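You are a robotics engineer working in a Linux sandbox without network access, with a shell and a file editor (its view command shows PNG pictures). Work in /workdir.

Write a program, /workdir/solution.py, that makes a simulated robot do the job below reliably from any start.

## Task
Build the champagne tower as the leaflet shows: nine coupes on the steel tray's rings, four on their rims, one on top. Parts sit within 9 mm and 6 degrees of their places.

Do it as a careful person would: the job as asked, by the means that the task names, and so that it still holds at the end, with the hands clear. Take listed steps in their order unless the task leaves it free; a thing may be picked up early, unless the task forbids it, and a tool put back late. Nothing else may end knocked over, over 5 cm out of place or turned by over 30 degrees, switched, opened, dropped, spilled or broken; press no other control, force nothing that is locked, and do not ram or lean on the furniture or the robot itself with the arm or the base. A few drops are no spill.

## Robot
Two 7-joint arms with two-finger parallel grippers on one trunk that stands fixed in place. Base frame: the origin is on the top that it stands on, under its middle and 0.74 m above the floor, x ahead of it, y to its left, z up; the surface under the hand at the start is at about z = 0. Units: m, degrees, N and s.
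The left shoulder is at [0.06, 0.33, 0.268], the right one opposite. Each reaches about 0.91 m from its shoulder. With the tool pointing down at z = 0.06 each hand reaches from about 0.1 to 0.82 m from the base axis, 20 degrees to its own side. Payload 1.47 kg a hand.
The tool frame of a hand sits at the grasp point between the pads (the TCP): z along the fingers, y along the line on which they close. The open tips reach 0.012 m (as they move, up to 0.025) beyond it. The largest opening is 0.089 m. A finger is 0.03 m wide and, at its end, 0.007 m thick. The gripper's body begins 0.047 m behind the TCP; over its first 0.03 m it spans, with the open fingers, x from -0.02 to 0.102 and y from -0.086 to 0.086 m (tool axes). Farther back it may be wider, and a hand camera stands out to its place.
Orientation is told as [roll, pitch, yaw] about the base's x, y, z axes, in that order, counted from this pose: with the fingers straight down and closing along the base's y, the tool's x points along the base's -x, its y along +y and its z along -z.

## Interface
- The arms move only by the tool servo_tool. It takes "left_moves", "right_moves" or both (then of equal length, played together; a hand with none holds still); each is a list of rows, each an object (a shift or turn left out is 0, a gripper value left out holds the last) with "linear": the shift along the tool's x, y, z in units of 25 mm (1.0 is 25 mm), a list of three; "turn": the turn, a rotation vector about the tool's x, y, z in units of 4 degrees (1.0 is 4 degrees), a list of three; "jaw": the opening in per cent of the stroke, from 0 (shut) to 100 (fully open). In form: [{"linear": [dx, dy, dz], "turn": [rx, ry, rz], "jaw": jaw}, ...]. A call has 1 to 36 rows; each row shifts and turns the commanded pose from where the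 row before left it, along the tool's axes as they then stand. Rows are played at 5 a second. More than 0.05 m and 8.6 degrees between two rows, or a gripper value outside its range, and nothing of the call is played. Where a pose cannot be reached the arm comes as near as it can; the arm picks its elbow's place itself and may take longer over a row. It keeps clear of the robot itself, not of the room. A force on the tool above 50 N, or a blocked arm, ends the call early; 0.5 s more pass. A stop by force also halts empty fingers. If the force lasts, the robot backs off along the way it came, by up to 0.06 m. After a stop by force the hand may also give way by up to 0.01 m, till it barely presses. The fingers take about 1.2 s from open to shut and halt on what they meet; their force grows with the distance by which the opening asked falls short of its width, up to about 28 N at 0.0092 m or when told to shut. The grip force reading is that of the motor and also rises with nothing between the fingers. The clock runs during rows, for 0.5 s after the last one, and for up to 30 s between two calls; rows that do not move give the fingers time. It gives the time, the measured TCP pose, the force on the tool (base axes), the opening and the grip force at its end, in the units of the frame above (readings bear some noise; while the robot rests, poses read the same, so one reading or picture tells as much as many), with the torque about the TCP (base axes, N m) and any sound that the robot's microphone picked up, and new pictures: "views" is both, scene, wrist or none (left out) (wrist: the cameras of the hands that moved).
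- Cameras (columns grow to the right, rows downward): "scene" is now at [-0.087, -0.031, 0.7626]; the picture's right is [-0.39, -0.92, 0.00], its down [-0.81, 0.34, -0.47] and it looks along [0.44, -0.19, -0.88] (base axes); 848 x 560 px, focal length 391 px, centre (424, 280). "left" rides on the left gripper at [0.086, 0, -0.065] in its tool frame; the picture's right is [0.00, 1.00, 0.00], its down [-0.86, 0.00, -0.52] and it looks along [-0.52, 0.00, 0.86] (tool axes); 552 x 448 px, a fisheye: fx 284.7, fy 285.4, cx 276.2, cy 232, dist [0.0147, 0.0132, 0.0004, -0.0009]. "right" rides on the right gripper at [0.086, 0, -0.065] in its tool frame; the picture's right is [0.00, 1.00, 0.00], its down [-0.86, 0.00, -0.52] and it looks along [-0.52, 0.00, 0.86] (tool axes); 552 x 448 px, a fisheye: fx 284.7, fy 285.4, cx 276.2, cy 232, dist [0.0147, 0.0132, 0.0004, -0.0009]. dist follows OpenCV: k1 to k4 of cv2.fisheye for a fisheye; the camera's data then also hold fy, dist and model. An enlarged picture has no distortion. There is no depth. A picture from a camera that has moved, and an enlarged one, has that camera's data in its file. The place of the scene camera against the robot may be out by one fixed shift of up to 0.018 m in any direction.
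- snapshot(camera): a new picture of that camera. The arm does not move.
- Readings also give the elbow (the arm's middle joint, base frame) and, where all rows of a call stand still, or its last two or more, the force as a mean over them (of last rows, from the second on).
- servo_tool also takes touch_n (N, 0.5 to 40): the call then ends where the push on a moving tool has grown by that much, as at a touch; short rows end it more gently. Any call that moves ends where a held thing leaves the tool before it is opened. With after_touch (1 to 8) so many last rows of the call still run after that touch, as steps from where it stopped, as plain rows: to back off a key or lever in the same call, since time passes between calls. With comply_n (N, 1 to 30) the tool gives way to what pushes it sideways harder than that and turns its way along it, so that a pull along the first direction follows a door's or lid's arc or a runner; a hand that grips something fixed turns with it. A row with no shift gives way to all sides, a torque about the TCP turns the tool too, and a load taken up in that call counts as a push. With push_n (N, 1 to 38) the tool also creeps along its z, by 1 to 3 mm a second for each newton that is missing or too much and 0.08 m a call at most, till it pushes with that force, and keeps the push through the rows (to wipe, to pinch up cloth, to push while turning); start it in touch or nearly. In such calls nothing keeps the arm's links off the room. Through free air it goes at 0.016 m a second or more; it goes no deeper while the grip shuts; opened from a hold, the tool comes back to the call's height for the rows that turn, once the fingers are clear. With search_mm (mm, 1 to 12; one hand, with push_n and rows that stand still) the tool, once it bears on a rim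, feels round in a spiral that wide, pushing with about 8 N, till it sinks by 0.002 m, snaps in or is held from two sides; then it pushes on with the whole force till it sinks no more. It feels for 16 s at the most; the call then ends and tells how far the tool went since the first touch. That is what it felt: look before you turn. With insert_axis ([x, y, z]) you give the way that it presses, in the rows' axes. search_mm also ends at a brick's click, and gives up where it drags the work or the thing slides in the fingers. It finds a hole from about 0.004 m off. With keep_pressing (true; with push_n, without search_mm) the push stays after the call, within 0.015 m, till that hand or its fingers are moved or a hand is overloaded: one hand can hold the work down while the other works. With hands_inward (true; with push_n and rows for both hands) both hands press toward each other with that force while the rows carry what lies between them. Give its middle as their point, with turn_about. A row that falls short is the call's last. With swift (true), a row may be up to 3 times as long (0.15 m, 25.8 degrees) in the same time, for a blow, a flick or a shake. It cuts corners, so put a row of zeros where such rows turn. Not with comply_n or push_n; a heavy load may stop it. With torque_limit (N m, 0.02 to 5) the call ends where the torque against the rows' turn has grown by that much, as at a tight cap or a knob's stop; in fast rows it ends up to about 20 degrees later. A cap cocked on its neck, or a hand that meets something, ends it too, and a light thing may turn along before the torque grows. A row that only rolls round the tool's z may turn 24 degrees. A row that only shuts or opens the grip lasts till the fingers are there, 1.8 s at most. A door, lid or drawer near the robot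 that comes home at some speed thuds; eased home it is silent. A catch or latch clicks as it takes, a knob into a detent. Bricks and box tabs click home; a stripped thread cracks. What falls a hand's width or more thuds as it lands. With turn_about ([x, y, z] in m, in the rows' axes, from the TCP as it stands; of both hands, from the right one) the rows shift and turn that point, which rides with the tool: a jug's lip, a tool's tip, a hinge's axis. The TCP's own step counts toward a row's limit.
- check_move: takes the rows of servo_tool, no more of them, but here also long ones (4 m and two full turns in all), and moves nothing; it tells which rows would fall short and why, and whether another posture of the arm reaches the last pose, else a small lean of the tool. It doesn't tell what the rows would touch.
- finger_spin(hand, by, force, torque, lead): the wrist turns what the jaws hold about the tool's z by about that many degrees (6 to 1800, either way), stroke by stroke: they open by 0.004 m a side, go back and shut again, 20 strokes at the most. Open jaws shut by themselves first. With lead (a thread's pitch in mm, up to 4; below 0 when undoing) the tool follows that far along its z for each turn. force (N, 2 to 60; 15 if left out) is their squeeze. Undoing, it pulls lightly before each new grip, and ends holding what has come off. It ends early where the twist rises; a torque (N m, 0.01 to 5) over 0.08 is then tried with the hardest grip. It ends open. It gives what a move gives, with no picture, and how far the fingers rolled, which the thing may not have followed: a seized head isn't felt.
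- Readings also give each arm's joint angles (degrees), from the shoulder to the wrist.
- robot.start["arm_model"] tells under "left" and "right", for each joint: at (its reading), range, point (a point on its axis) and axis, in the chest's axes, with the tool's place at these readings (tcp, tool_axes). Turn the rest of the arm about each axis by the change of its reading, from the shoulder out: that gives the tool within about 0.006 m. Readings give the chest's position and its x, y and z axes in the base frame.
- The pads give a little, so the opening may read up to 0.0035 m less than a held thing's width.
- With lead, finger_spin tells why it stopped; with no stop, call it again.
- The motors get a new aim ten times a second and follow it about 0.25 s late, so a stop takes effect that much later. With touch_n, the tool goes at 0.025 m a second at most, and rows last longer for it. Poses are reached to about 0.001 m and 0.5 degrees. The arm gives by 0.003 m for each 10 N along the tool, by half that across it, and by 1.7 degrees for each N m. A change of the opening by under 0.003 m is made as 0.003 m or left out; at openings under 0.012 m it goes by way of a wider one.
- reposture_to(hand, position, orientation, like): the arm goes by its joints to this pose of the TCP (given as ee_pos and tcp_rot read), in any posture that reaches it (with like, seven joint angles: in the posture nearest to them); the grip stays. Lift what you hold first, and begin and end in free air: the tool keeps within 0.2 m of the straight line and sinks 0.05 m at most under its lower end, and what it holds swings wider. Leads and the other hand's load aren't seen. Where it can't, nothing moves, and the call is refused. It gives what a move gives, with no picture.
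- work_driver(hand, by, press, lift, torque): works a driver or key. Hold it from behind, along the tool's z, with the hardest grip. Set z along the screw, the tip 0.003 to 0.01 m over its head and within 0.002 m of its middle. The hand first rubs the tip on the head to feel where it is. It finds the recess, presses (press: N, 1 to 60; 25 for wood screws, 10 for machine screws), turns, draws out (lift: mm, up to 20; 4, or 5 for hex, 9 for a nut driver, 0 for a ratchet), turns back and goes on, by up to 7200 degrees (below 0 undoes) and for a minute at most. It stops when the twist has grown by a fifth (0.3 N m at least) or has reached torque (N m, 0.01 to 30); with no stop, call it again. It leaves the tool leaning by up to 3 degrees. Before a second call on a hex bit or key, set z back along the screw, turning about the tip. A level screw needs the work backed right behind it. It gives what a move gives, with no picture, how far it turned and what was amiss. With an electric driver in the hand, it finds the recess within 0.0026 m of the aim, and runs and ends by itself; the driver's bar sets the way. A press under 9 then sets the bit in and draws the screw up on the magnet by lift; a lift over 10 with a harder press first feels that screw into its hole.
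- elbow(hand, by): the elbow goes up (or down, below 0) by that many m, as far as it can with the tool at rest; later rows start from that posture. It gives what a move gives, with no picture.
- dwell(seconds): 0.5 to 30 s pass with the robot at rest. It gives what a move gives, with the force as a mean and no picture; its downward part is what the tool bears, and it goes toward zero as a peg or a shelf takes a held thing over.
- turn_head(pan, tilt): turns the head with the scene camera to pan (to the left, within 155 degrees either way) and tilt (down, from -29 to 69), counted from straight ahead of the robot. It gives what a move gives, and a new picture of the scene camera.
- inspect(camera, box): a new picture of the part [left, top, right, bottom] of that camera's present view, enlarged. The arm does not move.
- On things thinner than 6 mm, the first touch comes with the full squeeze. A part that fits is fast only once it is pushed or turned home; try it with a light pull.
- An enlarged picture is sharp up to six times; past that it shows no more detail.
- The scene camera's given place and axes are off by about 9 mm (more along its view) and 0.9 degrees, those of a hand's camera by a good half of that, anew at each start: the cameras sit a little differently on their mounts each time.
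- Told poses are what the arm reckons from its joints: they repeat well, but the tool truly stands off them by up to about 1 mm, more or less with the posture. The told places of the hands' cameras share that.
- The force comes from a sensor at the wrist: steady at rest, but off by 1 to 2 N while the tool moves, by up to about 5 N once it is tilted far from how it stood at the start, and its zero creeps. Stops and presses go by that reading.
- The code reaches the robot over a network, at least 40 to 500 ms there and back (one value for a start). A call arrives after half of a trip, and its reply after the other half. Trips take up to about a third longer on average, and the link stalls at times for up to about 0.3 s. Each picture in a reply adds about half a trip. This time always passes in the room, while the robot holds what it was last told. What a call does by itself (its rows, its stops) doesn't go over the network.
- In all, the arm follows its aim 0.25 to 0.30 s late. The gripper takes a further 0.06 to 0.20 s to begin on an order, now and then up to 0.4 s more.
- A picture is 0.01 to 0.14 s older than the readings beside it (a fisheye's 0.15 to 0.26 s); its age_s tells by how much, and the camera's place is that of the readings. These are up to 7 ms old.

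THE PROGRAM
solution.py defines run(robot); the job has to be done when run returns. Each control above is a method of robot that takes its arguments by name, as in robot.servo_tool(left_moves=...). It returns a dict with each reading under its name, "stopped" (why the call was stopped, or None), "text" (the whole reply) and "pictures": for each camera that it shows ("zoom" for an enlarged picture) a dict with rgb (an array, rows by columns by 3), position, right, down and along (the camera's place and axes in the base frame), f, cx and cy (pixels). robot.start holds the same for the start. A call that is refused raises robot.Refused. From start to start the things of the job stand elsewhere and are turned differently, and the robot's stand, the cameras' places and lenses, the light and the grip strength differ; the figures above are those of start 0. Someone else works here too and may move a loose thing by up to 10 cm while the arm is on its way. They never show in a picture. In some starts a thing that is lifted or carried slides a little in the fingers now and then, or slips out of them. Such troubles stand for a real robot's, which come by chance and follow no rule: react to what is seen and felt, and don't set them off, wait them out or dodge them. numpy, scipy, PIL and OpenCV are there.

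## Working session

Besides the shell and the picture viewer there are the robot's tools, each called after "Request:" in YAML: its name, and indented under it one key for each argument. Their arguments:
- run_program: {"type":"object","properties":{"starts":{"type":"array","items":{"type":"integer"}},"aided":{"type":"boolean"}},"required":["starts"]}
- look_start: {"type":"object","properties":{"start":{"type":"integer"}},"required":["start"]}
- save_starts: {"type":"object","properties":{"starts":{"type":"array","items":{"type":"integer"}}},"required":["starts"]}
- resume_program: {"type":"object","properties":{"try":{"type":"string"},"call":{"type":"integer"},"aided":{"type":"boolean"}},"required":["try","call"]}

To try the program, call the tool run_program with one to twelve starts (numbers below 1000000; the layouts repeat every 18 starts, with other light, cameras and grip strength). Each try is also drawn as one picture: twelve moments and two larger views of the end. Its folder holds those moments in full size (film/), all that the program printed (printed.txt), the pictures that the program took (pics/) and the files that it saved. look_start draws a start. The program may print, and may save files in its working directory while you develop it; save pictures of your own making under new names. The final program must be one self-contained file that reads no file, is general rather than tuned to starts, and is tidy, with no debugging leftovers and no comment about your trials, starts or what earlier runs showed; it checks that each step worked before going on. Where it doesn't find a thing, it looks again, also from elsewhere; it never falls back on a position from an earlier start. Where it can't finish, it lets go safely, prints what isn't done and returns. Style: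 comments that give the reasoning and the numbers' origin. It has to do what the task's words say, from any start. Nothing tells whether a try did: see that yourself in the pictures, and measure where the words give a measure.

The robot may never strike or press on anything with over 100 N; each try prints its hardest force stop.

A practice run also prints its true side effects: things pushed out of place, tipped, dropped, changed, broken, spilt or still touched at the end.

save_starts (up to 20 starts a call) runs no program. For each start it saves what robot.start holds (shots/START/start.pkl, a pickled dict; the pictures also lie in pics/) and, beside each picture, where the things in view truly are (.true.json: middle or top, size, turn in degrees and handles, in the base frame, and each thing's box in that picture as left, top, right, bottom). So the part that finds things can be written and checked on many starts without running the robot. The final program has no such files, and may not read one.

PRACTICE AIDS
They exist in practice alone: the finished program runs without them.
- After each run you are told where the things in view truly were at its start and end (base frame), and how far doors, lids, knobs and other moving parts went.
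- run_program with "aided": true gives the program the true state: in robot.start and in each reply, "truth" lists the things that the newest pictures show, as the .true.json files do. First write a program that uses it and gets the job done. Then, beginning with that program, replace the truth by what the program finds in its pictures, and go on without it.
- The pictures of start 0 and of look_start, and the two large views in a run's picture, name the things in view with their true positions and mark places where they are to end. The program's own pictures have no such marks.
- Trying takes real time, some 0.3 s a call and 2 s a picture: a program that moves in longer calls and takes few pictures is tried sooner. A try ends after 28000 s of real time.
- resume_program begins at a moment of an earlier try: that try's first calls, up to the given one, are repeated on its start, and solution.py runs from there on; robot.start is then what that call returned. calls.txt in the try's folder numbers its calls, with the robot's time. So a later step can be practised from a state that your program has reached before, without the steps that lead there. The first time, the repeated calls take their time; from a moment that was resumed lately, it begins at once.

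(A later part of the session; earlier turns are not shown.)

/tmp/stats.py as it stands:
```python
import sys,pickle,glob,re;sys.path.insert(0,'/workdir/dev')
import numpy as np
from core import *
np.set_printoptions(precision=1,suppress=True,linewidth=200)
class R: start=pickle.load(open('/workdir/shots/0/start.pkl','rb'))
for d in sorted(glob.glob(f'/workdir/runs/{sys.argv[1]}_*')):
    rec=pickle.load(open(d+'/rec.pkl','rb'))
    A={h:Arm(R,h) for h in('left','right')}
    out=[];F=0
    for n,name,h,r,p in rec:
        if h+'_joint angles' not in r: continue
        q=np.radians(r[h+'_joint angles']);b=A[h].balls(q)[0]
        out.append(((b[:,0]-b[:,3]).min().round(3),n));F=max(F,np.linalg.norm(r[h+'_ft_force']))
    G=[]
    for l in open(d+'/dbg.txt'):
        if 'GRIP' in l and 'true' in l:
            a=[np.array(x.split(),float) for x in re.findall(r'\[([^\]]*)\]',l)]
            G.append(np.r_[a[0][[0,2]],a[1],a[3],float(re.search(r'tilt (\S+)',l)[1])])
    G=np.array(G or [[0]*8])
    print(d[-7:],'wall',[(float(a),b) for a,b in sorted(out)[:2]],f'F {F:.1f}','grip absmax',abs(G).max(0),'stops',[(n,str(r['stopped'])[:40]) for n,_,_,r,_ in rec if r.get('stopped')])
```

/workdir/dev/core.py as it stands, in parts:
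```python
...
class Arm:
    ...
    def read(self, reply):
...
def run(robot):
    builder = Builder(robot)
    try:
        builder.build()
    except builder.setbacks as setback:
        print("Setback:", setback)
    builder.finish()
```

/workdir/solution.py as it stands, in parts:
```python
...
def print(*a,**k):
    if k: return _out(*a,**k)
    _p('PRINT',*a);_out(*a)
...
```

```bash
cd /workdir; echo "leant in:"; grep -l "leant" runs/012*/dbg.txt; python3 /tmp/stats.py 012; echo nudges with a coupe held:; for f in runs/012*/dbg.txt; do grep -B1 -A2 "repos.*gap 0.00" $f | cut -c1-150; done | head -24; grep -c "repos.*gap 0.00" runs/012*/dbg.txt | cut -d: -f2 | tr '\n' ' '; grep -h TRIM runs/012*/dbg.txt | awk '{print $3}' | sort -n | head -12 | tr '\n' ' '
```

```text
leant in:
start15 wall [(-0.155, 56), (-0.152, 57)] F 3.7 grip absmax [ 1.9 12.2  1.5  0.1  1.4  1.8  1.2  1. ] stops []
start28 wall [(-0.16, 70), (-0.158, 74)] F 3.4 grip absmax [ 1.8 15.1  0.9  0.1  2.1  1.2  1.2  1. ] stops []
start32 wall [(-0.162, 49), (-0.159, 43)] F 3.4 grip absmax [ 2.6 19.6  1.4  0.1  1.8  2.5  2.3  2. ] stops [(164, 'stopped in row 12 (right hand): the forc')]
start37 wall [(-0.161, 83), (-0.158, 88)] F 3.5 grip absmax [ 2.4 13.   1.3  0.1  1.8  1.8  2.   1. ] stops []
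start38 wall [(-0.167, 75), (-0.164, 70)] F 2.8 grip absmax [ 2.5 15.9  1.3  0.1  1.5  2.7  1.9  1. ] stops []
start39 wall [(-0.152, 67), (-0.15, 73)] F 3.3 grip absmax [ 2.8 13.2  1.3  0.1  1.6  1.9  1.6  1. ] stops []
start40 wall [(-0.148, 133), (-0.146, 89)] F 3.1 grip absmax [ 2.3 17.5  2.2  0.1  2.9  2.9  1.6  2. ] stops []
start41 wall [(-0.161, 67), (-0.157, 52)] F 2.8 grip absmax [ 2.3 12.4  1.1  0.1  1.9  2.2  1.7  1. ] stops []
start42 wall [(-0.151, 73), (-0.151, 74)] F 3.8 grip absmax [ 1.7 12.8  1.1  0.1  1.2  1.2  1.   1. ] stops []
start43 wall [(-0.164, 53), (-0.156, 73)] F 2.5 grip absmax [ 2.7 14.   1.3  0.1  2.   1.6  1.2  1. ] stops []
start44 wall [(-0.162, 45), (-0.16, 41)] F 2.9 grip absmax [ 2.3 13.   1.1  0.1  1.9  1.4  1.1  1. ] stops []
start52 wall [(-0.155, 79), (-0.155, 80)] F 2.7 grip absmax [ 2.1 15.5  0.9  0.1  1.7  1.8  1.3  1. ] stops []
nudges with a coupe held:
#87 276.9 w858 servo r n=26 [0.2805, -0.3126, 0.2658] [0.0, 0.8, -104.8] F [-0.2, -0.6, -1.1] gap 0.0065 [43, -61, -25, 151, -21, 88, -45] PIC
#88 278.1 w862 repos r n=0 [0.2805, -0.3126, 0.2659] [0.0, 0.9, -104.8] F [-0.2, -0.3, -1.3] gap 0.0065 [49, -64, -28, 150, -25, 90, -40] 
  TRIM room 0.024 0.0s
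  GRIP [  1.3 -40.4  11.9] [0.1 0. ] foot [ 0.2421 -0.2994  0.1453] true err [-0.  -0.2 -0.2] tilt 1 0.3s
--
#162 517.9 w1647 servo r n=24 [0.3072, -0.2187, 0.3744] [0.1, -0.3, 150.1] F [-0.5, -0.6, -1.2] gap 0.0065 [8, -40, 10, 126, 6, 93, 46] PIC
#163 519.4 w1652 repos r n=0 [0.3072, -0.2188, 0.3744] [0.1, -0.3, 150.1] F [-0.2, -0.9, -1.4] gap 0.0065 [30, -39, -4, 126, -2, 93, 57] 
  TRIM room 0.040 0.0s
  GRIP [ 2.5 40.6 10. ] [-0.7  0. ] foot [ 0.2897 -0.2558  0.2558] true err [ 1.4 -1.5  1.3] tilt 0 0.5s
#67 274.4 w816 servo r n=26 [0.2769, -0.3188, 0.2645] [0.1, 1.1, -119.8] F [0.2, 0.2, -2.5] gap 0.0068 [46, -65, -28, 151, -24, 90, -27] PIC
#68 276.0 w824 repos r n=0 [0.2768, -0.3189, 0.2644] [0.1, 1.1, -119.8] F [0.2, 0.7, -2.2] gap 0.0068 [52, -68, -30, 151, -27, 92, -23] 
  TRIM room 0.022 0.0s
  GRIP [ -1.  -40.5  11.2] [0.2 0. ] foot [ 0.2423 -0.298   0.1444] true err [-0.2  0.2 -0.1] tilt 1 0.3s
#53 213.2 w633 servo r n=19 [0.2615, -0.4274, 0.2647] [-0.1, 1.0, -150.3] F [-0.3, -0.2, -1.3] gap 0.0063 [-47, -55, 14, 152, 12, 83, -70] PIC
#54 215.0 w638 repos r n=0 [0.2614, -0.4274, 0.2651] [-0.1, 1.0, -150.3] F [-0.2, 0.1, -1.5] gap 0.0063 [-57, -58, 20, 151, 18, 85, -77] 
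  TRIM room 0.014 0.0s
  GRIP [  2.6 -40.5  12. ] [ 0.9 -0. ] foot [ 0.2439 -0.3906  0.1445] true err [-0.1  0.3  0. ] tilt 1 0.3s
0 0 0 0 2 0 0 1 0 1 0 0 0.012 0.012 0.013 0.014 0.014 0.014 0.015 0.015 0.017 0.017 0.018 0.018 
```

```bash
cd /workdir; python3 - <<'E'
import ast,re,collections
src=open('dev/core.py').read();t=ast.parse(src)
words=collections.Counter(re.findall(r'[A-Za-z_]\w*',src))
defs=[n.name for n in ast.walk(t) if isinstance(n,(ast.FunctionDef,ast.ClassDef))]+[x.id for n in t.body if isinstance(n,ast.Assign) for tt in n.targets for x in ast.walk(tt) if isinstance(x,ast.Name)]+[a.asname or a.name for n in t.body if isinstance(n,(ast.Import,ast.ImportFrom)) for a in n.names]
print('used once:',[d for d in defs if words[d]<2])
print('long:',[i+1 for i,l in enumerate(src.split('\n')) if len(l)>100])
print([ (i+1,l.strip()[:90]) for i,l in enumerate(src.split('\n')) if re.search(r'#.*\b(trial|run[s]? |layout|debug|truth|earlier)|open\(|pickle',l)])
E
cp dev/core.py solution.py; wc -l solution.py; sed -n '/def trim_elbow/,/def finger_room/p' solution.py
```

```text
used once: []
long: []
[(187, '# The line is the run of samples above half the peak; clipping evens out its highlights.'), (250, '# its wall runs between the pads settles it.')]
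1174 solution.py
    def trim_elbow(self, arm, ways, but=None):
        """After a long move the elbow can be 3 cm from where it was foreseen. So the ways that
        follow are rehearsed again from the true posture, and if need be the elbow is nudged."""
        def room(joints):
            return self.rehearse(arm, joints, ways, obstacles, -AMPLE)[0]

        obstacles = self.obstacles(arm, but)
        if room(arm.joints) >= SCANT:
            return
        nudged = [joints for sense in (1, -1)
                  for joints in islice(arm.swings(arm.joints, arm.stance, sense), 2)]
        best = max([arm.joints, *nudged], key=room)
        if room(best) < SCANT / 2:
            raise Setback(f"the {arm.name} arm has too little room for this move")
        if best is not arm.joints:
            arm.swing_through([best])

    def park(self, arm):
        """Takes an arm out to its own side, clear of the other's work and above the leaflet."""
        if arm.parked:
            return
        bearing = np.radians(35 if arm is self.left else -70)
        stance = np.array([0.43, bearing, SURVEY_HEIGHT + 0.02, 0, 0, 0])
        route = self.route(arm, stance)
        if route is None:
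            raise Setback(f"the {arm.name} arm has no clear way to its side")
        self.travel(arm, stance, route)
        arm.parked = True
        # The shoulder bulges to one side, which faces away from the middle of the bench, and so
        # from the other hand, while the first joint reads -80 degrees or less.
        postures, obstacles = [arm.joints], self.obstacles(arm)
        for joints in arm.swings(arm.joints, arm.stance, -1):
            if postures[-1][0] < np.radians(-80) or self.room(arm, joints, obstacles) < 2 * SCANT:
                break
            postures.append(joints)
        arm.swing_through(postures[1:])

    # ---- choosing the next move

    def finger_room(self, foot, bearing, but):
```

```bash
cd /workdir && cmp solution.py dev/core.py && wc -l solution.py && sed -n 1,420p solution.py
```

```text
1174 solution.py
"""Builds the champagne tower: nine coupes on the tray's rings, four on their rims, one on top.

The bowl (88 mm) is as wide as the open jaws, so a coupe is pinched at its rim from above, one
finger inside and one outside. Everything is located by the hand cameras, from the gold bands of
the coupes and the gold rings of the tray: a circle of known size gives its place in space from
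a single picture. The coupe in the hand is measured the same way, so a slide in the fingers is
seen and made up for. Each round of the main loop moves one coupe and then looks at the result;
whatever is found missing or out of place becomes the work of a later round.

Lengths are in m, angles in radians, places in the base frame unless a comment says otherwise.
"""
from dataclasses import dataclass
from itertools import islice, permutations, product

import cv2
import numpy as np
from scipy.ndimage import map_coordinates, maximum_filter
from scipy.optimize import least_squares
from scipy.spatial.transform import Rotation

# The coupe and the tray, as measured in pictures from several sides.
HEIGHT, RADIUS = 0.111, 0.044
BAND_RADIUS, BAND_HEIGHT = 0.0429, 0.1087   # middle line of the gold band, above the sole
RING_RADIUS, PITCH = 0.0383, 0.092          # the pitch leaves 4 mm between two bowls
MAT, TRAY_HALF = 0.0035, 0.155              # height of the tray's floor; half of its width
# The leaflet's tiers as (tier, x, y), in pitches from the tray's middle.
PLACES = [(tier, x - (2 - tier) / 2, y - (2 - tier) / 2)
          for tier in range(3) for x in range(3 - tier) for y in range(3 - tier)]
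IN_PLACE = 0.006        # the 9 mm allowed, less 3 mm for the error of a sighting

# The pinch. The bowl's wall is upright for its top 17 mm and the shut tips reach 25 mm past the
# TCP, so a TCP 9 mm above the rim takes all of that wall but stays off the slope below it.
TIPS = 0.025
PINCH_HEIGHT = HEIGHT + 0.009
PINCH_RADIUS = 0.0405   # flat pads on a round wall stand 7 mm apart; this is their middle
OPEN = 22               # per cent: 20 mm, which leaves 7 mm on either side of the wall
HELD_GAP = (0.002, 0.012)   # the opening reads about 5.5 mm on a rim, and 0 on nothing
# Corners of the open outer finger, as (outward, sideways) from the TCP.
FINGER = np.array([[0.010, -0.015], [0.010, 0.015], [0.017, -0.015], [0.017, 0.015],
                   [0.023, -0.010], [0.023, 0.010], [0.023, 0.0]])

# Balls that cover the right arm stretched straight up, as (link, x, y, z, radius) from the
# shoulder, drawn over pictures of the arm; the left arm is its mirror image.
ARM_BALLS = np.array([
    [0, 0, 0, -0.22, 0.05], [0, 0, 0, -0.14, 0.05], [1, 0, 0, -0.07, 0.05], [1, 0, 0, 0, 0.05],
    [2, 0, 0.085, 0, 0.05], [2, 0, 0.08, 0.1, 0.05], [2, 0, 0, 0.125, 0.05],
    [2, 0, 0, 0.19, 0.05], [3, 0, 0.02, 0.24, 0.05], [3, 0.053, 0.035, 0.293, 0.05],
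    [4, 0.053, -0.07, 0.293, 0.045], [4, -0.025, -0.07, 0.39, 0.045], [4, -0.025, 0, 0.395, 0.05],
    [5, -0.025, 0, 0.5, 0.05], [5, -0.025, -0.055, 0.635, 0.045], [6, -0.025, 0, 0.635, 0.045],
    [6, -0.101, 0, 0.62, 0.045], [6, -0.101, 0, 0.7, 0.045]])
COLUMN, LIMBS = slice(0, 7), slice(7, 17)   # the balls at the shoulder; those that swing wide
# Balls round the hand, as (x, y, z, radius) in the tool frame: flange, body, camera, plug.
HAND_BALLS = np.array([[0, 0, -0.14, 0.05], [0, 0.025, -0.08, 0.04], [0, -0.025, -0.08, 0.04],
                       [0.09, 0, -0.072, 0.025], [-0.045, 0, -0.1, 0.025]])
HEAD_POST = np.array([[-0.19 * z, 0, z, 0.06] for z in np.arange(0.03, 0.8, 0.05)])
WALL_X = -0.178         # the bench's back edge; a folded arm's elbow can reach the wall behind it
# The leaflet is the tallest loose thing but for the tower. The limbs stay above its top everywhere,
# and the hand does in the corner where it stands, behind and to the right of the right shoulder.
LEAFLET_CORNER = np.array([0.09, -0.4, 0.265])
AMPLE, SCANT = 0.04, 0.012  # room that is sought, and the least taken (the balls are good to 1 cm)
HEADROOM = 0.03         # under the tips or a carried foot: allows for a slide in the fingers
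HUB = 0.45              # from this far out of the shoulder the elbow is free to swing either way
LOOK_HEIGHT, SURVEY_HEIGHT = 0.26, 0.34
TOUCH = 3.5             # N: above the force sensor's error in motion, too little to harm a coupe

UP = np.array([0.0, 0.0, 1.0])
SPOKES = np.exp(2j * np.pi * np.arange(72) / 72)


class Setback(Exception):
    """A step did not work; the round is given up and the next one starts from a fresh look."""


def rotation(vector):
    return cv2.Rodrigues(np.asarray(vector, float))[0]


def rotation_vector(matrix):
    return Rotation.from_matrix(matrix).as_rotvec()


def wrapped(angle):
    return (angle + np.pi) % (2 * np.pi) - np.pi


def unit(angle):
    return np.array([np.cos(angle), np.sin(angle)])


def apart(a, b):
    """The distance between two points as seen from above."""
    return float(np.hypot(a[0] - b[0], a[1] - b[1]))


def fingers_down(heading):
    """The tool's axes with the fingers straight down and the camera on the side of heading."""
    c, s = unit(heading)
    return np.array([[c, s, 0], [s, -c, 0], [0, 0, -1]])


def righting(axis):
    """The least rotation that makes axis point up."""
    normal = np.cross(axis, UP)
    return rotation(normal / np.sinc(np.arccos(min(axis[2], 1.0)) / np.pi))


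def circle(centre, axis, radius):
    return centre + radius * np.c_[SPOKES.real, SPOKES.imag] @ righting(axis)[:2]


def ball_gap(these, those):
    """The least gap between two sets of balls, each given as rows of (x, y, z, radius)."""
    distance = np.linalg.norm(these[:, None, :3] - those[None, :, :3], axis=2)
    return (distance - these[:, 3:] - those[:, 3]).min()


def hand_balls(position, axes):
    return np.c_[position + HAND_BALLS[:, :3] @ axes.T, HAND_BALLS[:, 3]]


def clearance(balls, obstacles):
    """The least gap between these balls and the obstacles, the wall and the leaflet."""
    robot, bowls = obstacles
    wide = np.linalg.norm(balls[:, None, :2] - bowls[:, :2], axis=2) - RADIUS
    high = balls[:, 2:3] - bowls[:, 2]
    to_bowls = np.hypot(np.maximum(wide, 0), np.maximum(high, 0)).min(1, initial=1)
    to_leaflet = np.linalg.norm(np.maximum(balls[:, :3] - LEAFLET_CORNER, 0), axis=1)
    to_room = np.min([to_bowls, to_leaflet, balls[:, 0] - WALL_X], axis=0) - balls[:, 3]
    return min(to_room.min(), ball_gap(balls, robot))


# ---------------------------------------------------------------------------------- seeing

class View:
    """A picture of a hand camera, with the means to find gold circles in it."""

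    def __init__(self, picture, tool, mount):
        self.lens, self.tool = picture, tool
        axes = np.array([picture["right"], picture["down"], picture["along"]], float).T
        self.told = np.array(picture["position"], float), Rotation.from_matrix(axes).as_matrix()
        self.remount(mount)
        # Gold lacks blue. A log ratio ignores shading, and the top-hat removes colour cast and
        # broad tints such as the floor's; it is wider than the band at its nearest (15 px).
        rgb = cv2.GaussianBlur(np.asarray(picture["rgb"], np.float32), (0, 0), 0.6)
        warmth = np.log((0.6 * rgb[..., 0] + 0.4 * rgb[..., 1] + 25) / (rgb[..., 2] + 25))
        disc = cv2.getStructuringElement(cv2.MORPH_ELLIPSE, (23, 23))
        self.gold = cv2.morphologyEx(warmth, cv2.MORPH_TOPHAT, disc)

    def remount(self, mount):
        """Corrects the camera's told pose by a shift and a turn in its own axes."""
        position, axes = self.told
        self.position, self.axes = position + axes @ mount[:3], axes @ rotation(mount[3:])

    def project(self, points):
        ray = (points - self.position) @ self.axes
        off_axis = np.hypot(ray[..., 0], ray[..., 1]) + 1e-12
        angle = np.arctan2(off_axis, ray[..., 2])
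        scale = angle * np.polyval([*self.lens["dist"][::-1], 1], angle ** 2) / off_axis
        return (ray[..., :2] * scale[..., None] * [self.lens["f"], self.lens["fy"]]
                + [self.lens["cx"], self.lens["cy"]])

    def sees(self, points):
        """Which points lie in the picture and are not hidden by the hand itself."""
        pixels, size = self.project(points), np.array(self.gold.shape[::-1])
        framed = ((pixels > 5) & (pixels < size - 6)).all(-1)
        framed &= np.linalg.norm(pixels - size / 2, axis=-1) < 0.53 * size[0]   # dark corners
        eye, far = ((p - self.tool[0]) @ self.tool[1] for p in (self.position, points))
        # Where the ray crosses the plane of the fingers' near edges, 15 mm from the TCP.
        share = (eye[0] - 0.015) / np.maximum(eye[0] - far[..., 0], 1e-6)
        y, z = (eye[k] + share * (far[..., k] - eye[k]) for k in (1, 2))
        hidden = (z < TIPS) & (abs(y) < 0.023) | (z < -0.022) & (abs(y) < 0.06) | (z < -0.04)
        return framed & ~(hidden & (share < 1))

    def sample(self, pixels):
        return map_coordinates(self.gold, [pixels[..., 1], pixels[..., 0]], order=1)

    def trace(self, points, reach):
        """Seeks the middle of a gold line within reach px to either side of a closed curve."""
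        pixels = self.project(points)
        along = np.roll(pixels, -1, 0) - np.roll(pixels, 1, 0)
        normals = along[:, ::-1] * [-1, 1] / np.linalg.norm(along, axis=1)[:, None]
        offsets = np.arange(-reach - 10, reach + 10.1, 0.5)
        profile = self.sample(pixels[:, None] + offsets[:, None] * normals[:, None])
        nearness = np.where(abs(offsets) <= reach, 1 - 0.3 * (offsets / reach) ** 2, 0)
        peak = np.argmax(profile * nearness, axis=1)[:, None]
        height = np.take_along_axis(profile, peak, 1)
        # The line is the run of samples above half the peak; clipping evens out its highlights.
        run = np.cumsum(profile < height / 2, axis=1)
        weight = np.clip(profile - height / 2, 0, height / 5)
        weight *= run == np.take_along_axis(run, peak, 1)
        middle = weight @ offsets / (weight.sum(1) + 1e-9)
        found = (height[:, 0] > 0.18) & self.sees(points)   # gold gives 0.4 to 1, grain under 0.1
        return found, (pixels + middle[:, None] * normals)[found], normals[found]

    def fit(self, centre, axis, radius, play, frame):
        """Fits a circle from a close guess. play tells how far that may be off: along the three
        axes of frame, and round its first two.

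        Returns its centre and axis, or None unless most of what should show of it does."""
        def shape(x):
            step = x * play
            return centre + frame @ step[:3], rotation(frame[:, :2] @ step[3:]) @ axis

        def misses(x):
            return ((self.project(circle(*shape(x), radius)[found]) - marks) * normals).sum(1)

        def cost(x):    # Cauchy's loss: marks that belong to some other line count for little
            miss = misses(x) / (reach / 5)
            return np.r_[reach / 5 * np.sign(miss) * np.sqrt(np.log1p(miss ** 2)), x]

        x = np.zeros(5)
        for reach in (6, 4, 2.5):
            found, marks, normals = self.trace(circle(*shape(x), radius), reach)
            if found.sum() < 24:    # a third of the circle
                return None
            x = least_squares(cost, x, x_scale="jac", max_nfev=8).x
        agreeing = (abs(misses(x)) < 1).sum()
        showing = self.sees(circle(*shape(x), radius)).sum()
        return shape(x) if agreeing >= max(24, 0.6 * showing) else None

    def find(self, height, radius, play=0.001):
        """The centres of the level gold circles of this radius that lie at about this height."""
        cell = 0.002
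        reach = min(0.42, 1.6 * (self.position[2] - height))    # flatter views fit badly
        if reach < 2 * radius:
            return []
        steps = np.arange(-reach, reach, cell)
        grid = np.stack(np.broadcast_arrays(self.position[0] + steps[:, None],
                                            self.position[1] + steps, height), -1)
        seen = self.sees(grid).astype(np.float32)
        gold = np.minimum(self.sample(self.project(grid)) / 0.35, 1) * seen
        span = np.arange(-25, 26) * cell
        hoop = np.maximum(0, 1 - abs(np.hypot(span[:, None], span) - radius) / cell)
        gold, seen = (cv2.filter2D(layer, -1, hoop / hoop.sum(), borderType=cv2.BORDER_CONSTANT)
                      for layer in (gold, seen))
        score = gold / np.maximum(seen, 0.5)
        centres = []
        for guess in grid[(score > 0.45) & (score == maximum_filter(score, 21))]:
            fitted = self.fit(guess, UP, radius, [0.02, 0.02, play, 0.005, 0.005], np.eye(3))
            # Circles of another tier can look alike, but their size puts them cm off this plane.
            if fitted and abs(fitted[0][2] - height) < 0.007 + play and fitted[1][2] > 0.98:
                if all(apart(fitted[0], other) > 0.03 for other in centres):
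                    centres.append(fitted[0])
        return centres

    def find_held(self, last):
        """The held coupe's band as (centre, axis) in the tool frame, or None; last is a guess."""
        def refine(centre, axis, lean):
            # The fingers hide too much of the band for its size to tell its distance well. That
            # its wall runs between the pads settles it.
            centre = origin + axes @ [centre[0], side * PINCH_RADIUS, centre[2]]
            play = [0.01, 0.0005, 0.01, lean, 0.2]
            fitted = self.fit(centre, axes @ axis, BAND_RADIUS, play, axes)
            return fitted and ((fitted[0] - origin) @ axes, fitted[1] @ axes)

        origin, axes = self.tool
        side = np.sign(last[0][1])
        # It may have slid along the pads or swung about the pinch: all such poses are scored.
        pinch = np.array([0, 0, PINCH_HEIGHT - BAND_HEIGHT])
        hoop = circle(np.array([0, side * PINCH_RADIUS, 0]), UP, BAND_RADIUS)[::2]
        turns = Rotation.from_rotvec(np.radians(list(product(
            range(-12, 13, 3), range(-30, 31, 3), [0])))).as_matrix()
        shifts = pinch + np.array(list(product(np.arange(-0.009, 0.01, 0.003), [0],
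                                               np.arange(-0.003, 0.016, 0.002))))
        hoops = (hoop @ turns.transpose(0, 2, 1))[:, None] + shifts[None, :, None]
        score = np.minimum(self.sample(self.project(origin + hoops @ axes.T)), 0.8).mean(-1)
        turn, shift = np.unravel_index(np.argmax(score), score.shape)
        for guess in ((hoops[turn, shift].mean(0), -turns[turn][:, 2]), last):
            grip = refine(*guess, 0.03)
            # A sideways lean of up to 3 degrees is the fit's own: the wall lies flat on the pad.
            if grip and abs(grip[1][1]) < 0.06:
                return refine(grip[0], grip[1] * [1, 0, 1] / np.hypot(*grip[1][::2]), 0.003) or grip
            if grip:
                return grip
        return None


def calibrate(views):
    """Finds how a camera truly sits on its mount (told to some 5 mm and half a degree).

    With the right correction every band and ring lies at its known height, and at one and the
    same place in all views; as the hand turns between them, that fixes all six numbers."""
    def misses(mount):
        for view in views:
            view.remount(mount)
        points = np.array([view.position + view.axes @ ray for view, ray, _ in sightings])
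        same = twins / twins.sum(1, keepdims=True)
        return np.r_[(points - same @ points)[:, :2].ravel() / 0.001,
                     (points[:, 2] - heights) / 0.001, mount[:3] / 0.02, mount[3:] / 0.03]

    mount = np.zeros(6)
    for play in (0.02, 0.01):   # the second pass is free of the first one's tilt
        sightings = [(view, (centre - view.position) @ view.axes, centre)
                     for view in views
                     for height, radius in ((BAND_HEIGHT, BAND_RADIUS), (MAT, RING_RADIUS))
                     for centre in view.find(height, radius, play)
                     if apart(centre, view.position) < 0.3]
        if len(sightings) < 8:
            return None
        centres = np.array([centre for _, _, centre in sightings])
        heights = np.where(centres[:, 2] > BAND_HEIGHT / 2, BAND_HEIGHT, MAT)
        twins = np.linalg.norm(centres[:, None] - centres, axis=2) < 2 * play
        if (twins.sum(1) > 1).sum() < 6:
            return None
        mount = least_squares(misses, mount, loss="cauchy", x_scale=0.001).x
    return mount if np.median(abs(misses(mount))) < 1.5 else None


def fit_tray(rings):
    """The tray's middle and its x direction, as complex numbers, from seven or more rings."""
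    points = np.array([complex(*ring[:2]) for ring in rings])
    grid = PITCH * np.array([complex(x, y) for tier, x, y in PLACES if tier == 0])
    for middle, other in permutations(points, 2):
        step = other - middle
        if abs(abs(step) - PITCH) > 0.004 or abs(np.angle(step)) > 0.8:
            continue
        node, point = np.nonzero(abs(middle + grid[:, None] * step / abs(step) - points) < 0.006)
        if len(set(node)) >= 7:     # a grid that is one ring off would match six at most
            model, seen = grid[node], points[point]
            turn = np.vdot(model - model.mean(), seen - seen.mean())
            return seen.mean() - model.mean() * turn / abs(turn), turn / abs(turn)
    return None


# ---------------------------------------------------------------------------------- moving

class Arm:
    """One arm: its readings, a model of its links, and its moves.

    Poses are planned as stances about the shoulder: (distance, bearing, height, twist, tilt x,
    tilt y), where twist is the camera's side counted from straight outward. A line between two
    stances curves round the shoulder and never winds the wrist through its stop at 175 degrees.
    A way is a list of legs, and a leg an array of stances."""

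    def __init__(self, robot, name):
        self.robot, self.name = robot, name
        self.side = 1 if name == "left" else -1
        self.mount = None       # the camera's correction, once it is known
        self.grip = None        # the held coupe's band, (centre, axis) in the tool frame
        self.parked = False
        model, chest = robot.start["arm_model"][name], np.array(robot.start["chest position"])
        self.model_joints, self.limits = np.radians(model["at"]), np.radians(model["range"])
        self.pivots, self.hinges = chest + model["point"], np.array(model["axis"], float)
        self.model_tool = chest + model["tcp"], np.array(model["tool_axes"], float).T
        self.shoulder = self.pivots[0]
        self.links = ARM_BALLS[:, 0].astype(int)
        turns, shifts = (part[self.links] for part in self.frames(np.zeros(7)))
        centres = self.shoulder + ARM_BALLS[:, 1:4] * [1, -self.side, 1]
        self.centres = np.einsum("nji,nj->ni", turns, centres - shifts)
        self.read(robot.start)

    def read(self, reply):
        self.reply = reply
        self.position = np.array(reply[self.name + "_ee_pos"], float)
        turn = Rotation.from_euler("xyz", reply[self.name + "_tcp_rot"], degrees=True)
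        self.axes = turn.as_matrix() @ fingers_down(np.pi)
        self.joints = np.radians(reply[self.name + "_joint angles"])
        self.lift_force = reply[self.name + "_ft_force"][2]
        self.gap = reply[self.name + "_finger_gap"]
        self.stance = self.stance_of(self.position, self.axes)
        # Near half a turn only the last joint tells which way round the wrist is wound.
        wrist = self.side * self.joints[6]
        self.stance[3] = wrist + wrapped(self.stance[3] - wrist)

    def stance_of(self, position, axes):
        x, y = position[:2] - self.shoulder[:2]
        level = righting(-axes[:, 2])
        camera = level @ axes[:, 0]
        bearing = np.arctan2(y, x)
        twist = wrapped(np.arctan2(camera[1], camera[0]) - bearing)
        return np.r_[np.hypot(x, y), bearing, position[2], twist, -rotation_vector(level)[:2]]

    def pose_of(self, stance):
        distance, bearing, height, twist, *tilt = stance
        return (np.r_[self.shoulder[:2] + distance * unit(bearing), height],
                rotation([*tilt, 0]) @ fingers_down(bearing + twist))

    def frames(self, joints):
        """How each link has turned and shifted from where the arm's model has it."""
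        turns, shifts = [np.eye(3)], [np.zeros(3)]
        for pivot, hinge, angle in zip(self.pivots, self.hinges, joints - self.model_joints):
            turn = turns[-1] @ rotation(hinge * angle)
            shifts.append(shifts[-1] + (turns[-1] - turn) @ pivot)
            turns.append(turn)
        return np.array(turns), np.array(shifts)

    def tool_at(self, joints):
        """The tool's position and axes, and the Jacobian."""
        turns, shifts = self.frames(joints)
        position = turns[7] @ self.model_tool[0] + shifts[7]
        pivots = np.einsum("nij,nj->ni", turns[:7], self.pivots) + shifts[:7]
        hinges = np.einsum("nij,nj->ni", turns[:7], self.hinges)
        jacobian = np.vstack([np.cross(hinges, position - pivots).T, hinges.T])
        return position, turns[7] @ self.model_tool[1], jacobian

    def track(self, joints, stance):
        """Foresees the joints at a nearby stance: the servo takes the least joint motion."""
        position, axes = self.pose_of(stance)
        for _ in range(2):
            at, turned, jacobian = self.tool_at(joints)
            error = np.r_[position - at, cv2.Rodrigues(axes @ turned.T)[0].ravel()]
            joints = joints + jacobian.T @ np.linalg.solve(
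                jacobian @ jacobian.T + 1e-6 * np.eye(6), error)
        return joints

    def swings(self, joints, stance, sense):
        """Postures that follow one another as the elbow swings to one side, the tool at rest."""
        direction = sense * np.array([1.0, 0, -1, 0, 0, 0, 0])
        for _ in range(16):
            free = np.linalg.svd(self.tool_at(joints)[2])[2][6]
            direction = free * np.sign(free @ direction)
            joints = self.track(joints + 0.25 * direction, stance)
            yield joints

    def balls(self, joints):
        """Balls round the arm, and the tool's pose."""
        turns, shifts = self.frames(joints)
        centres = np.einsum("nij,nj->ni", turns[self.links], self.centres) + shifts[self.links]
        return (np.c_[centres, ARM_BALLS[:, 4]],
                (turns[7] @ self.model_tool[0] + shifts[7], turns[7] @ self.model_tool[1]))
```

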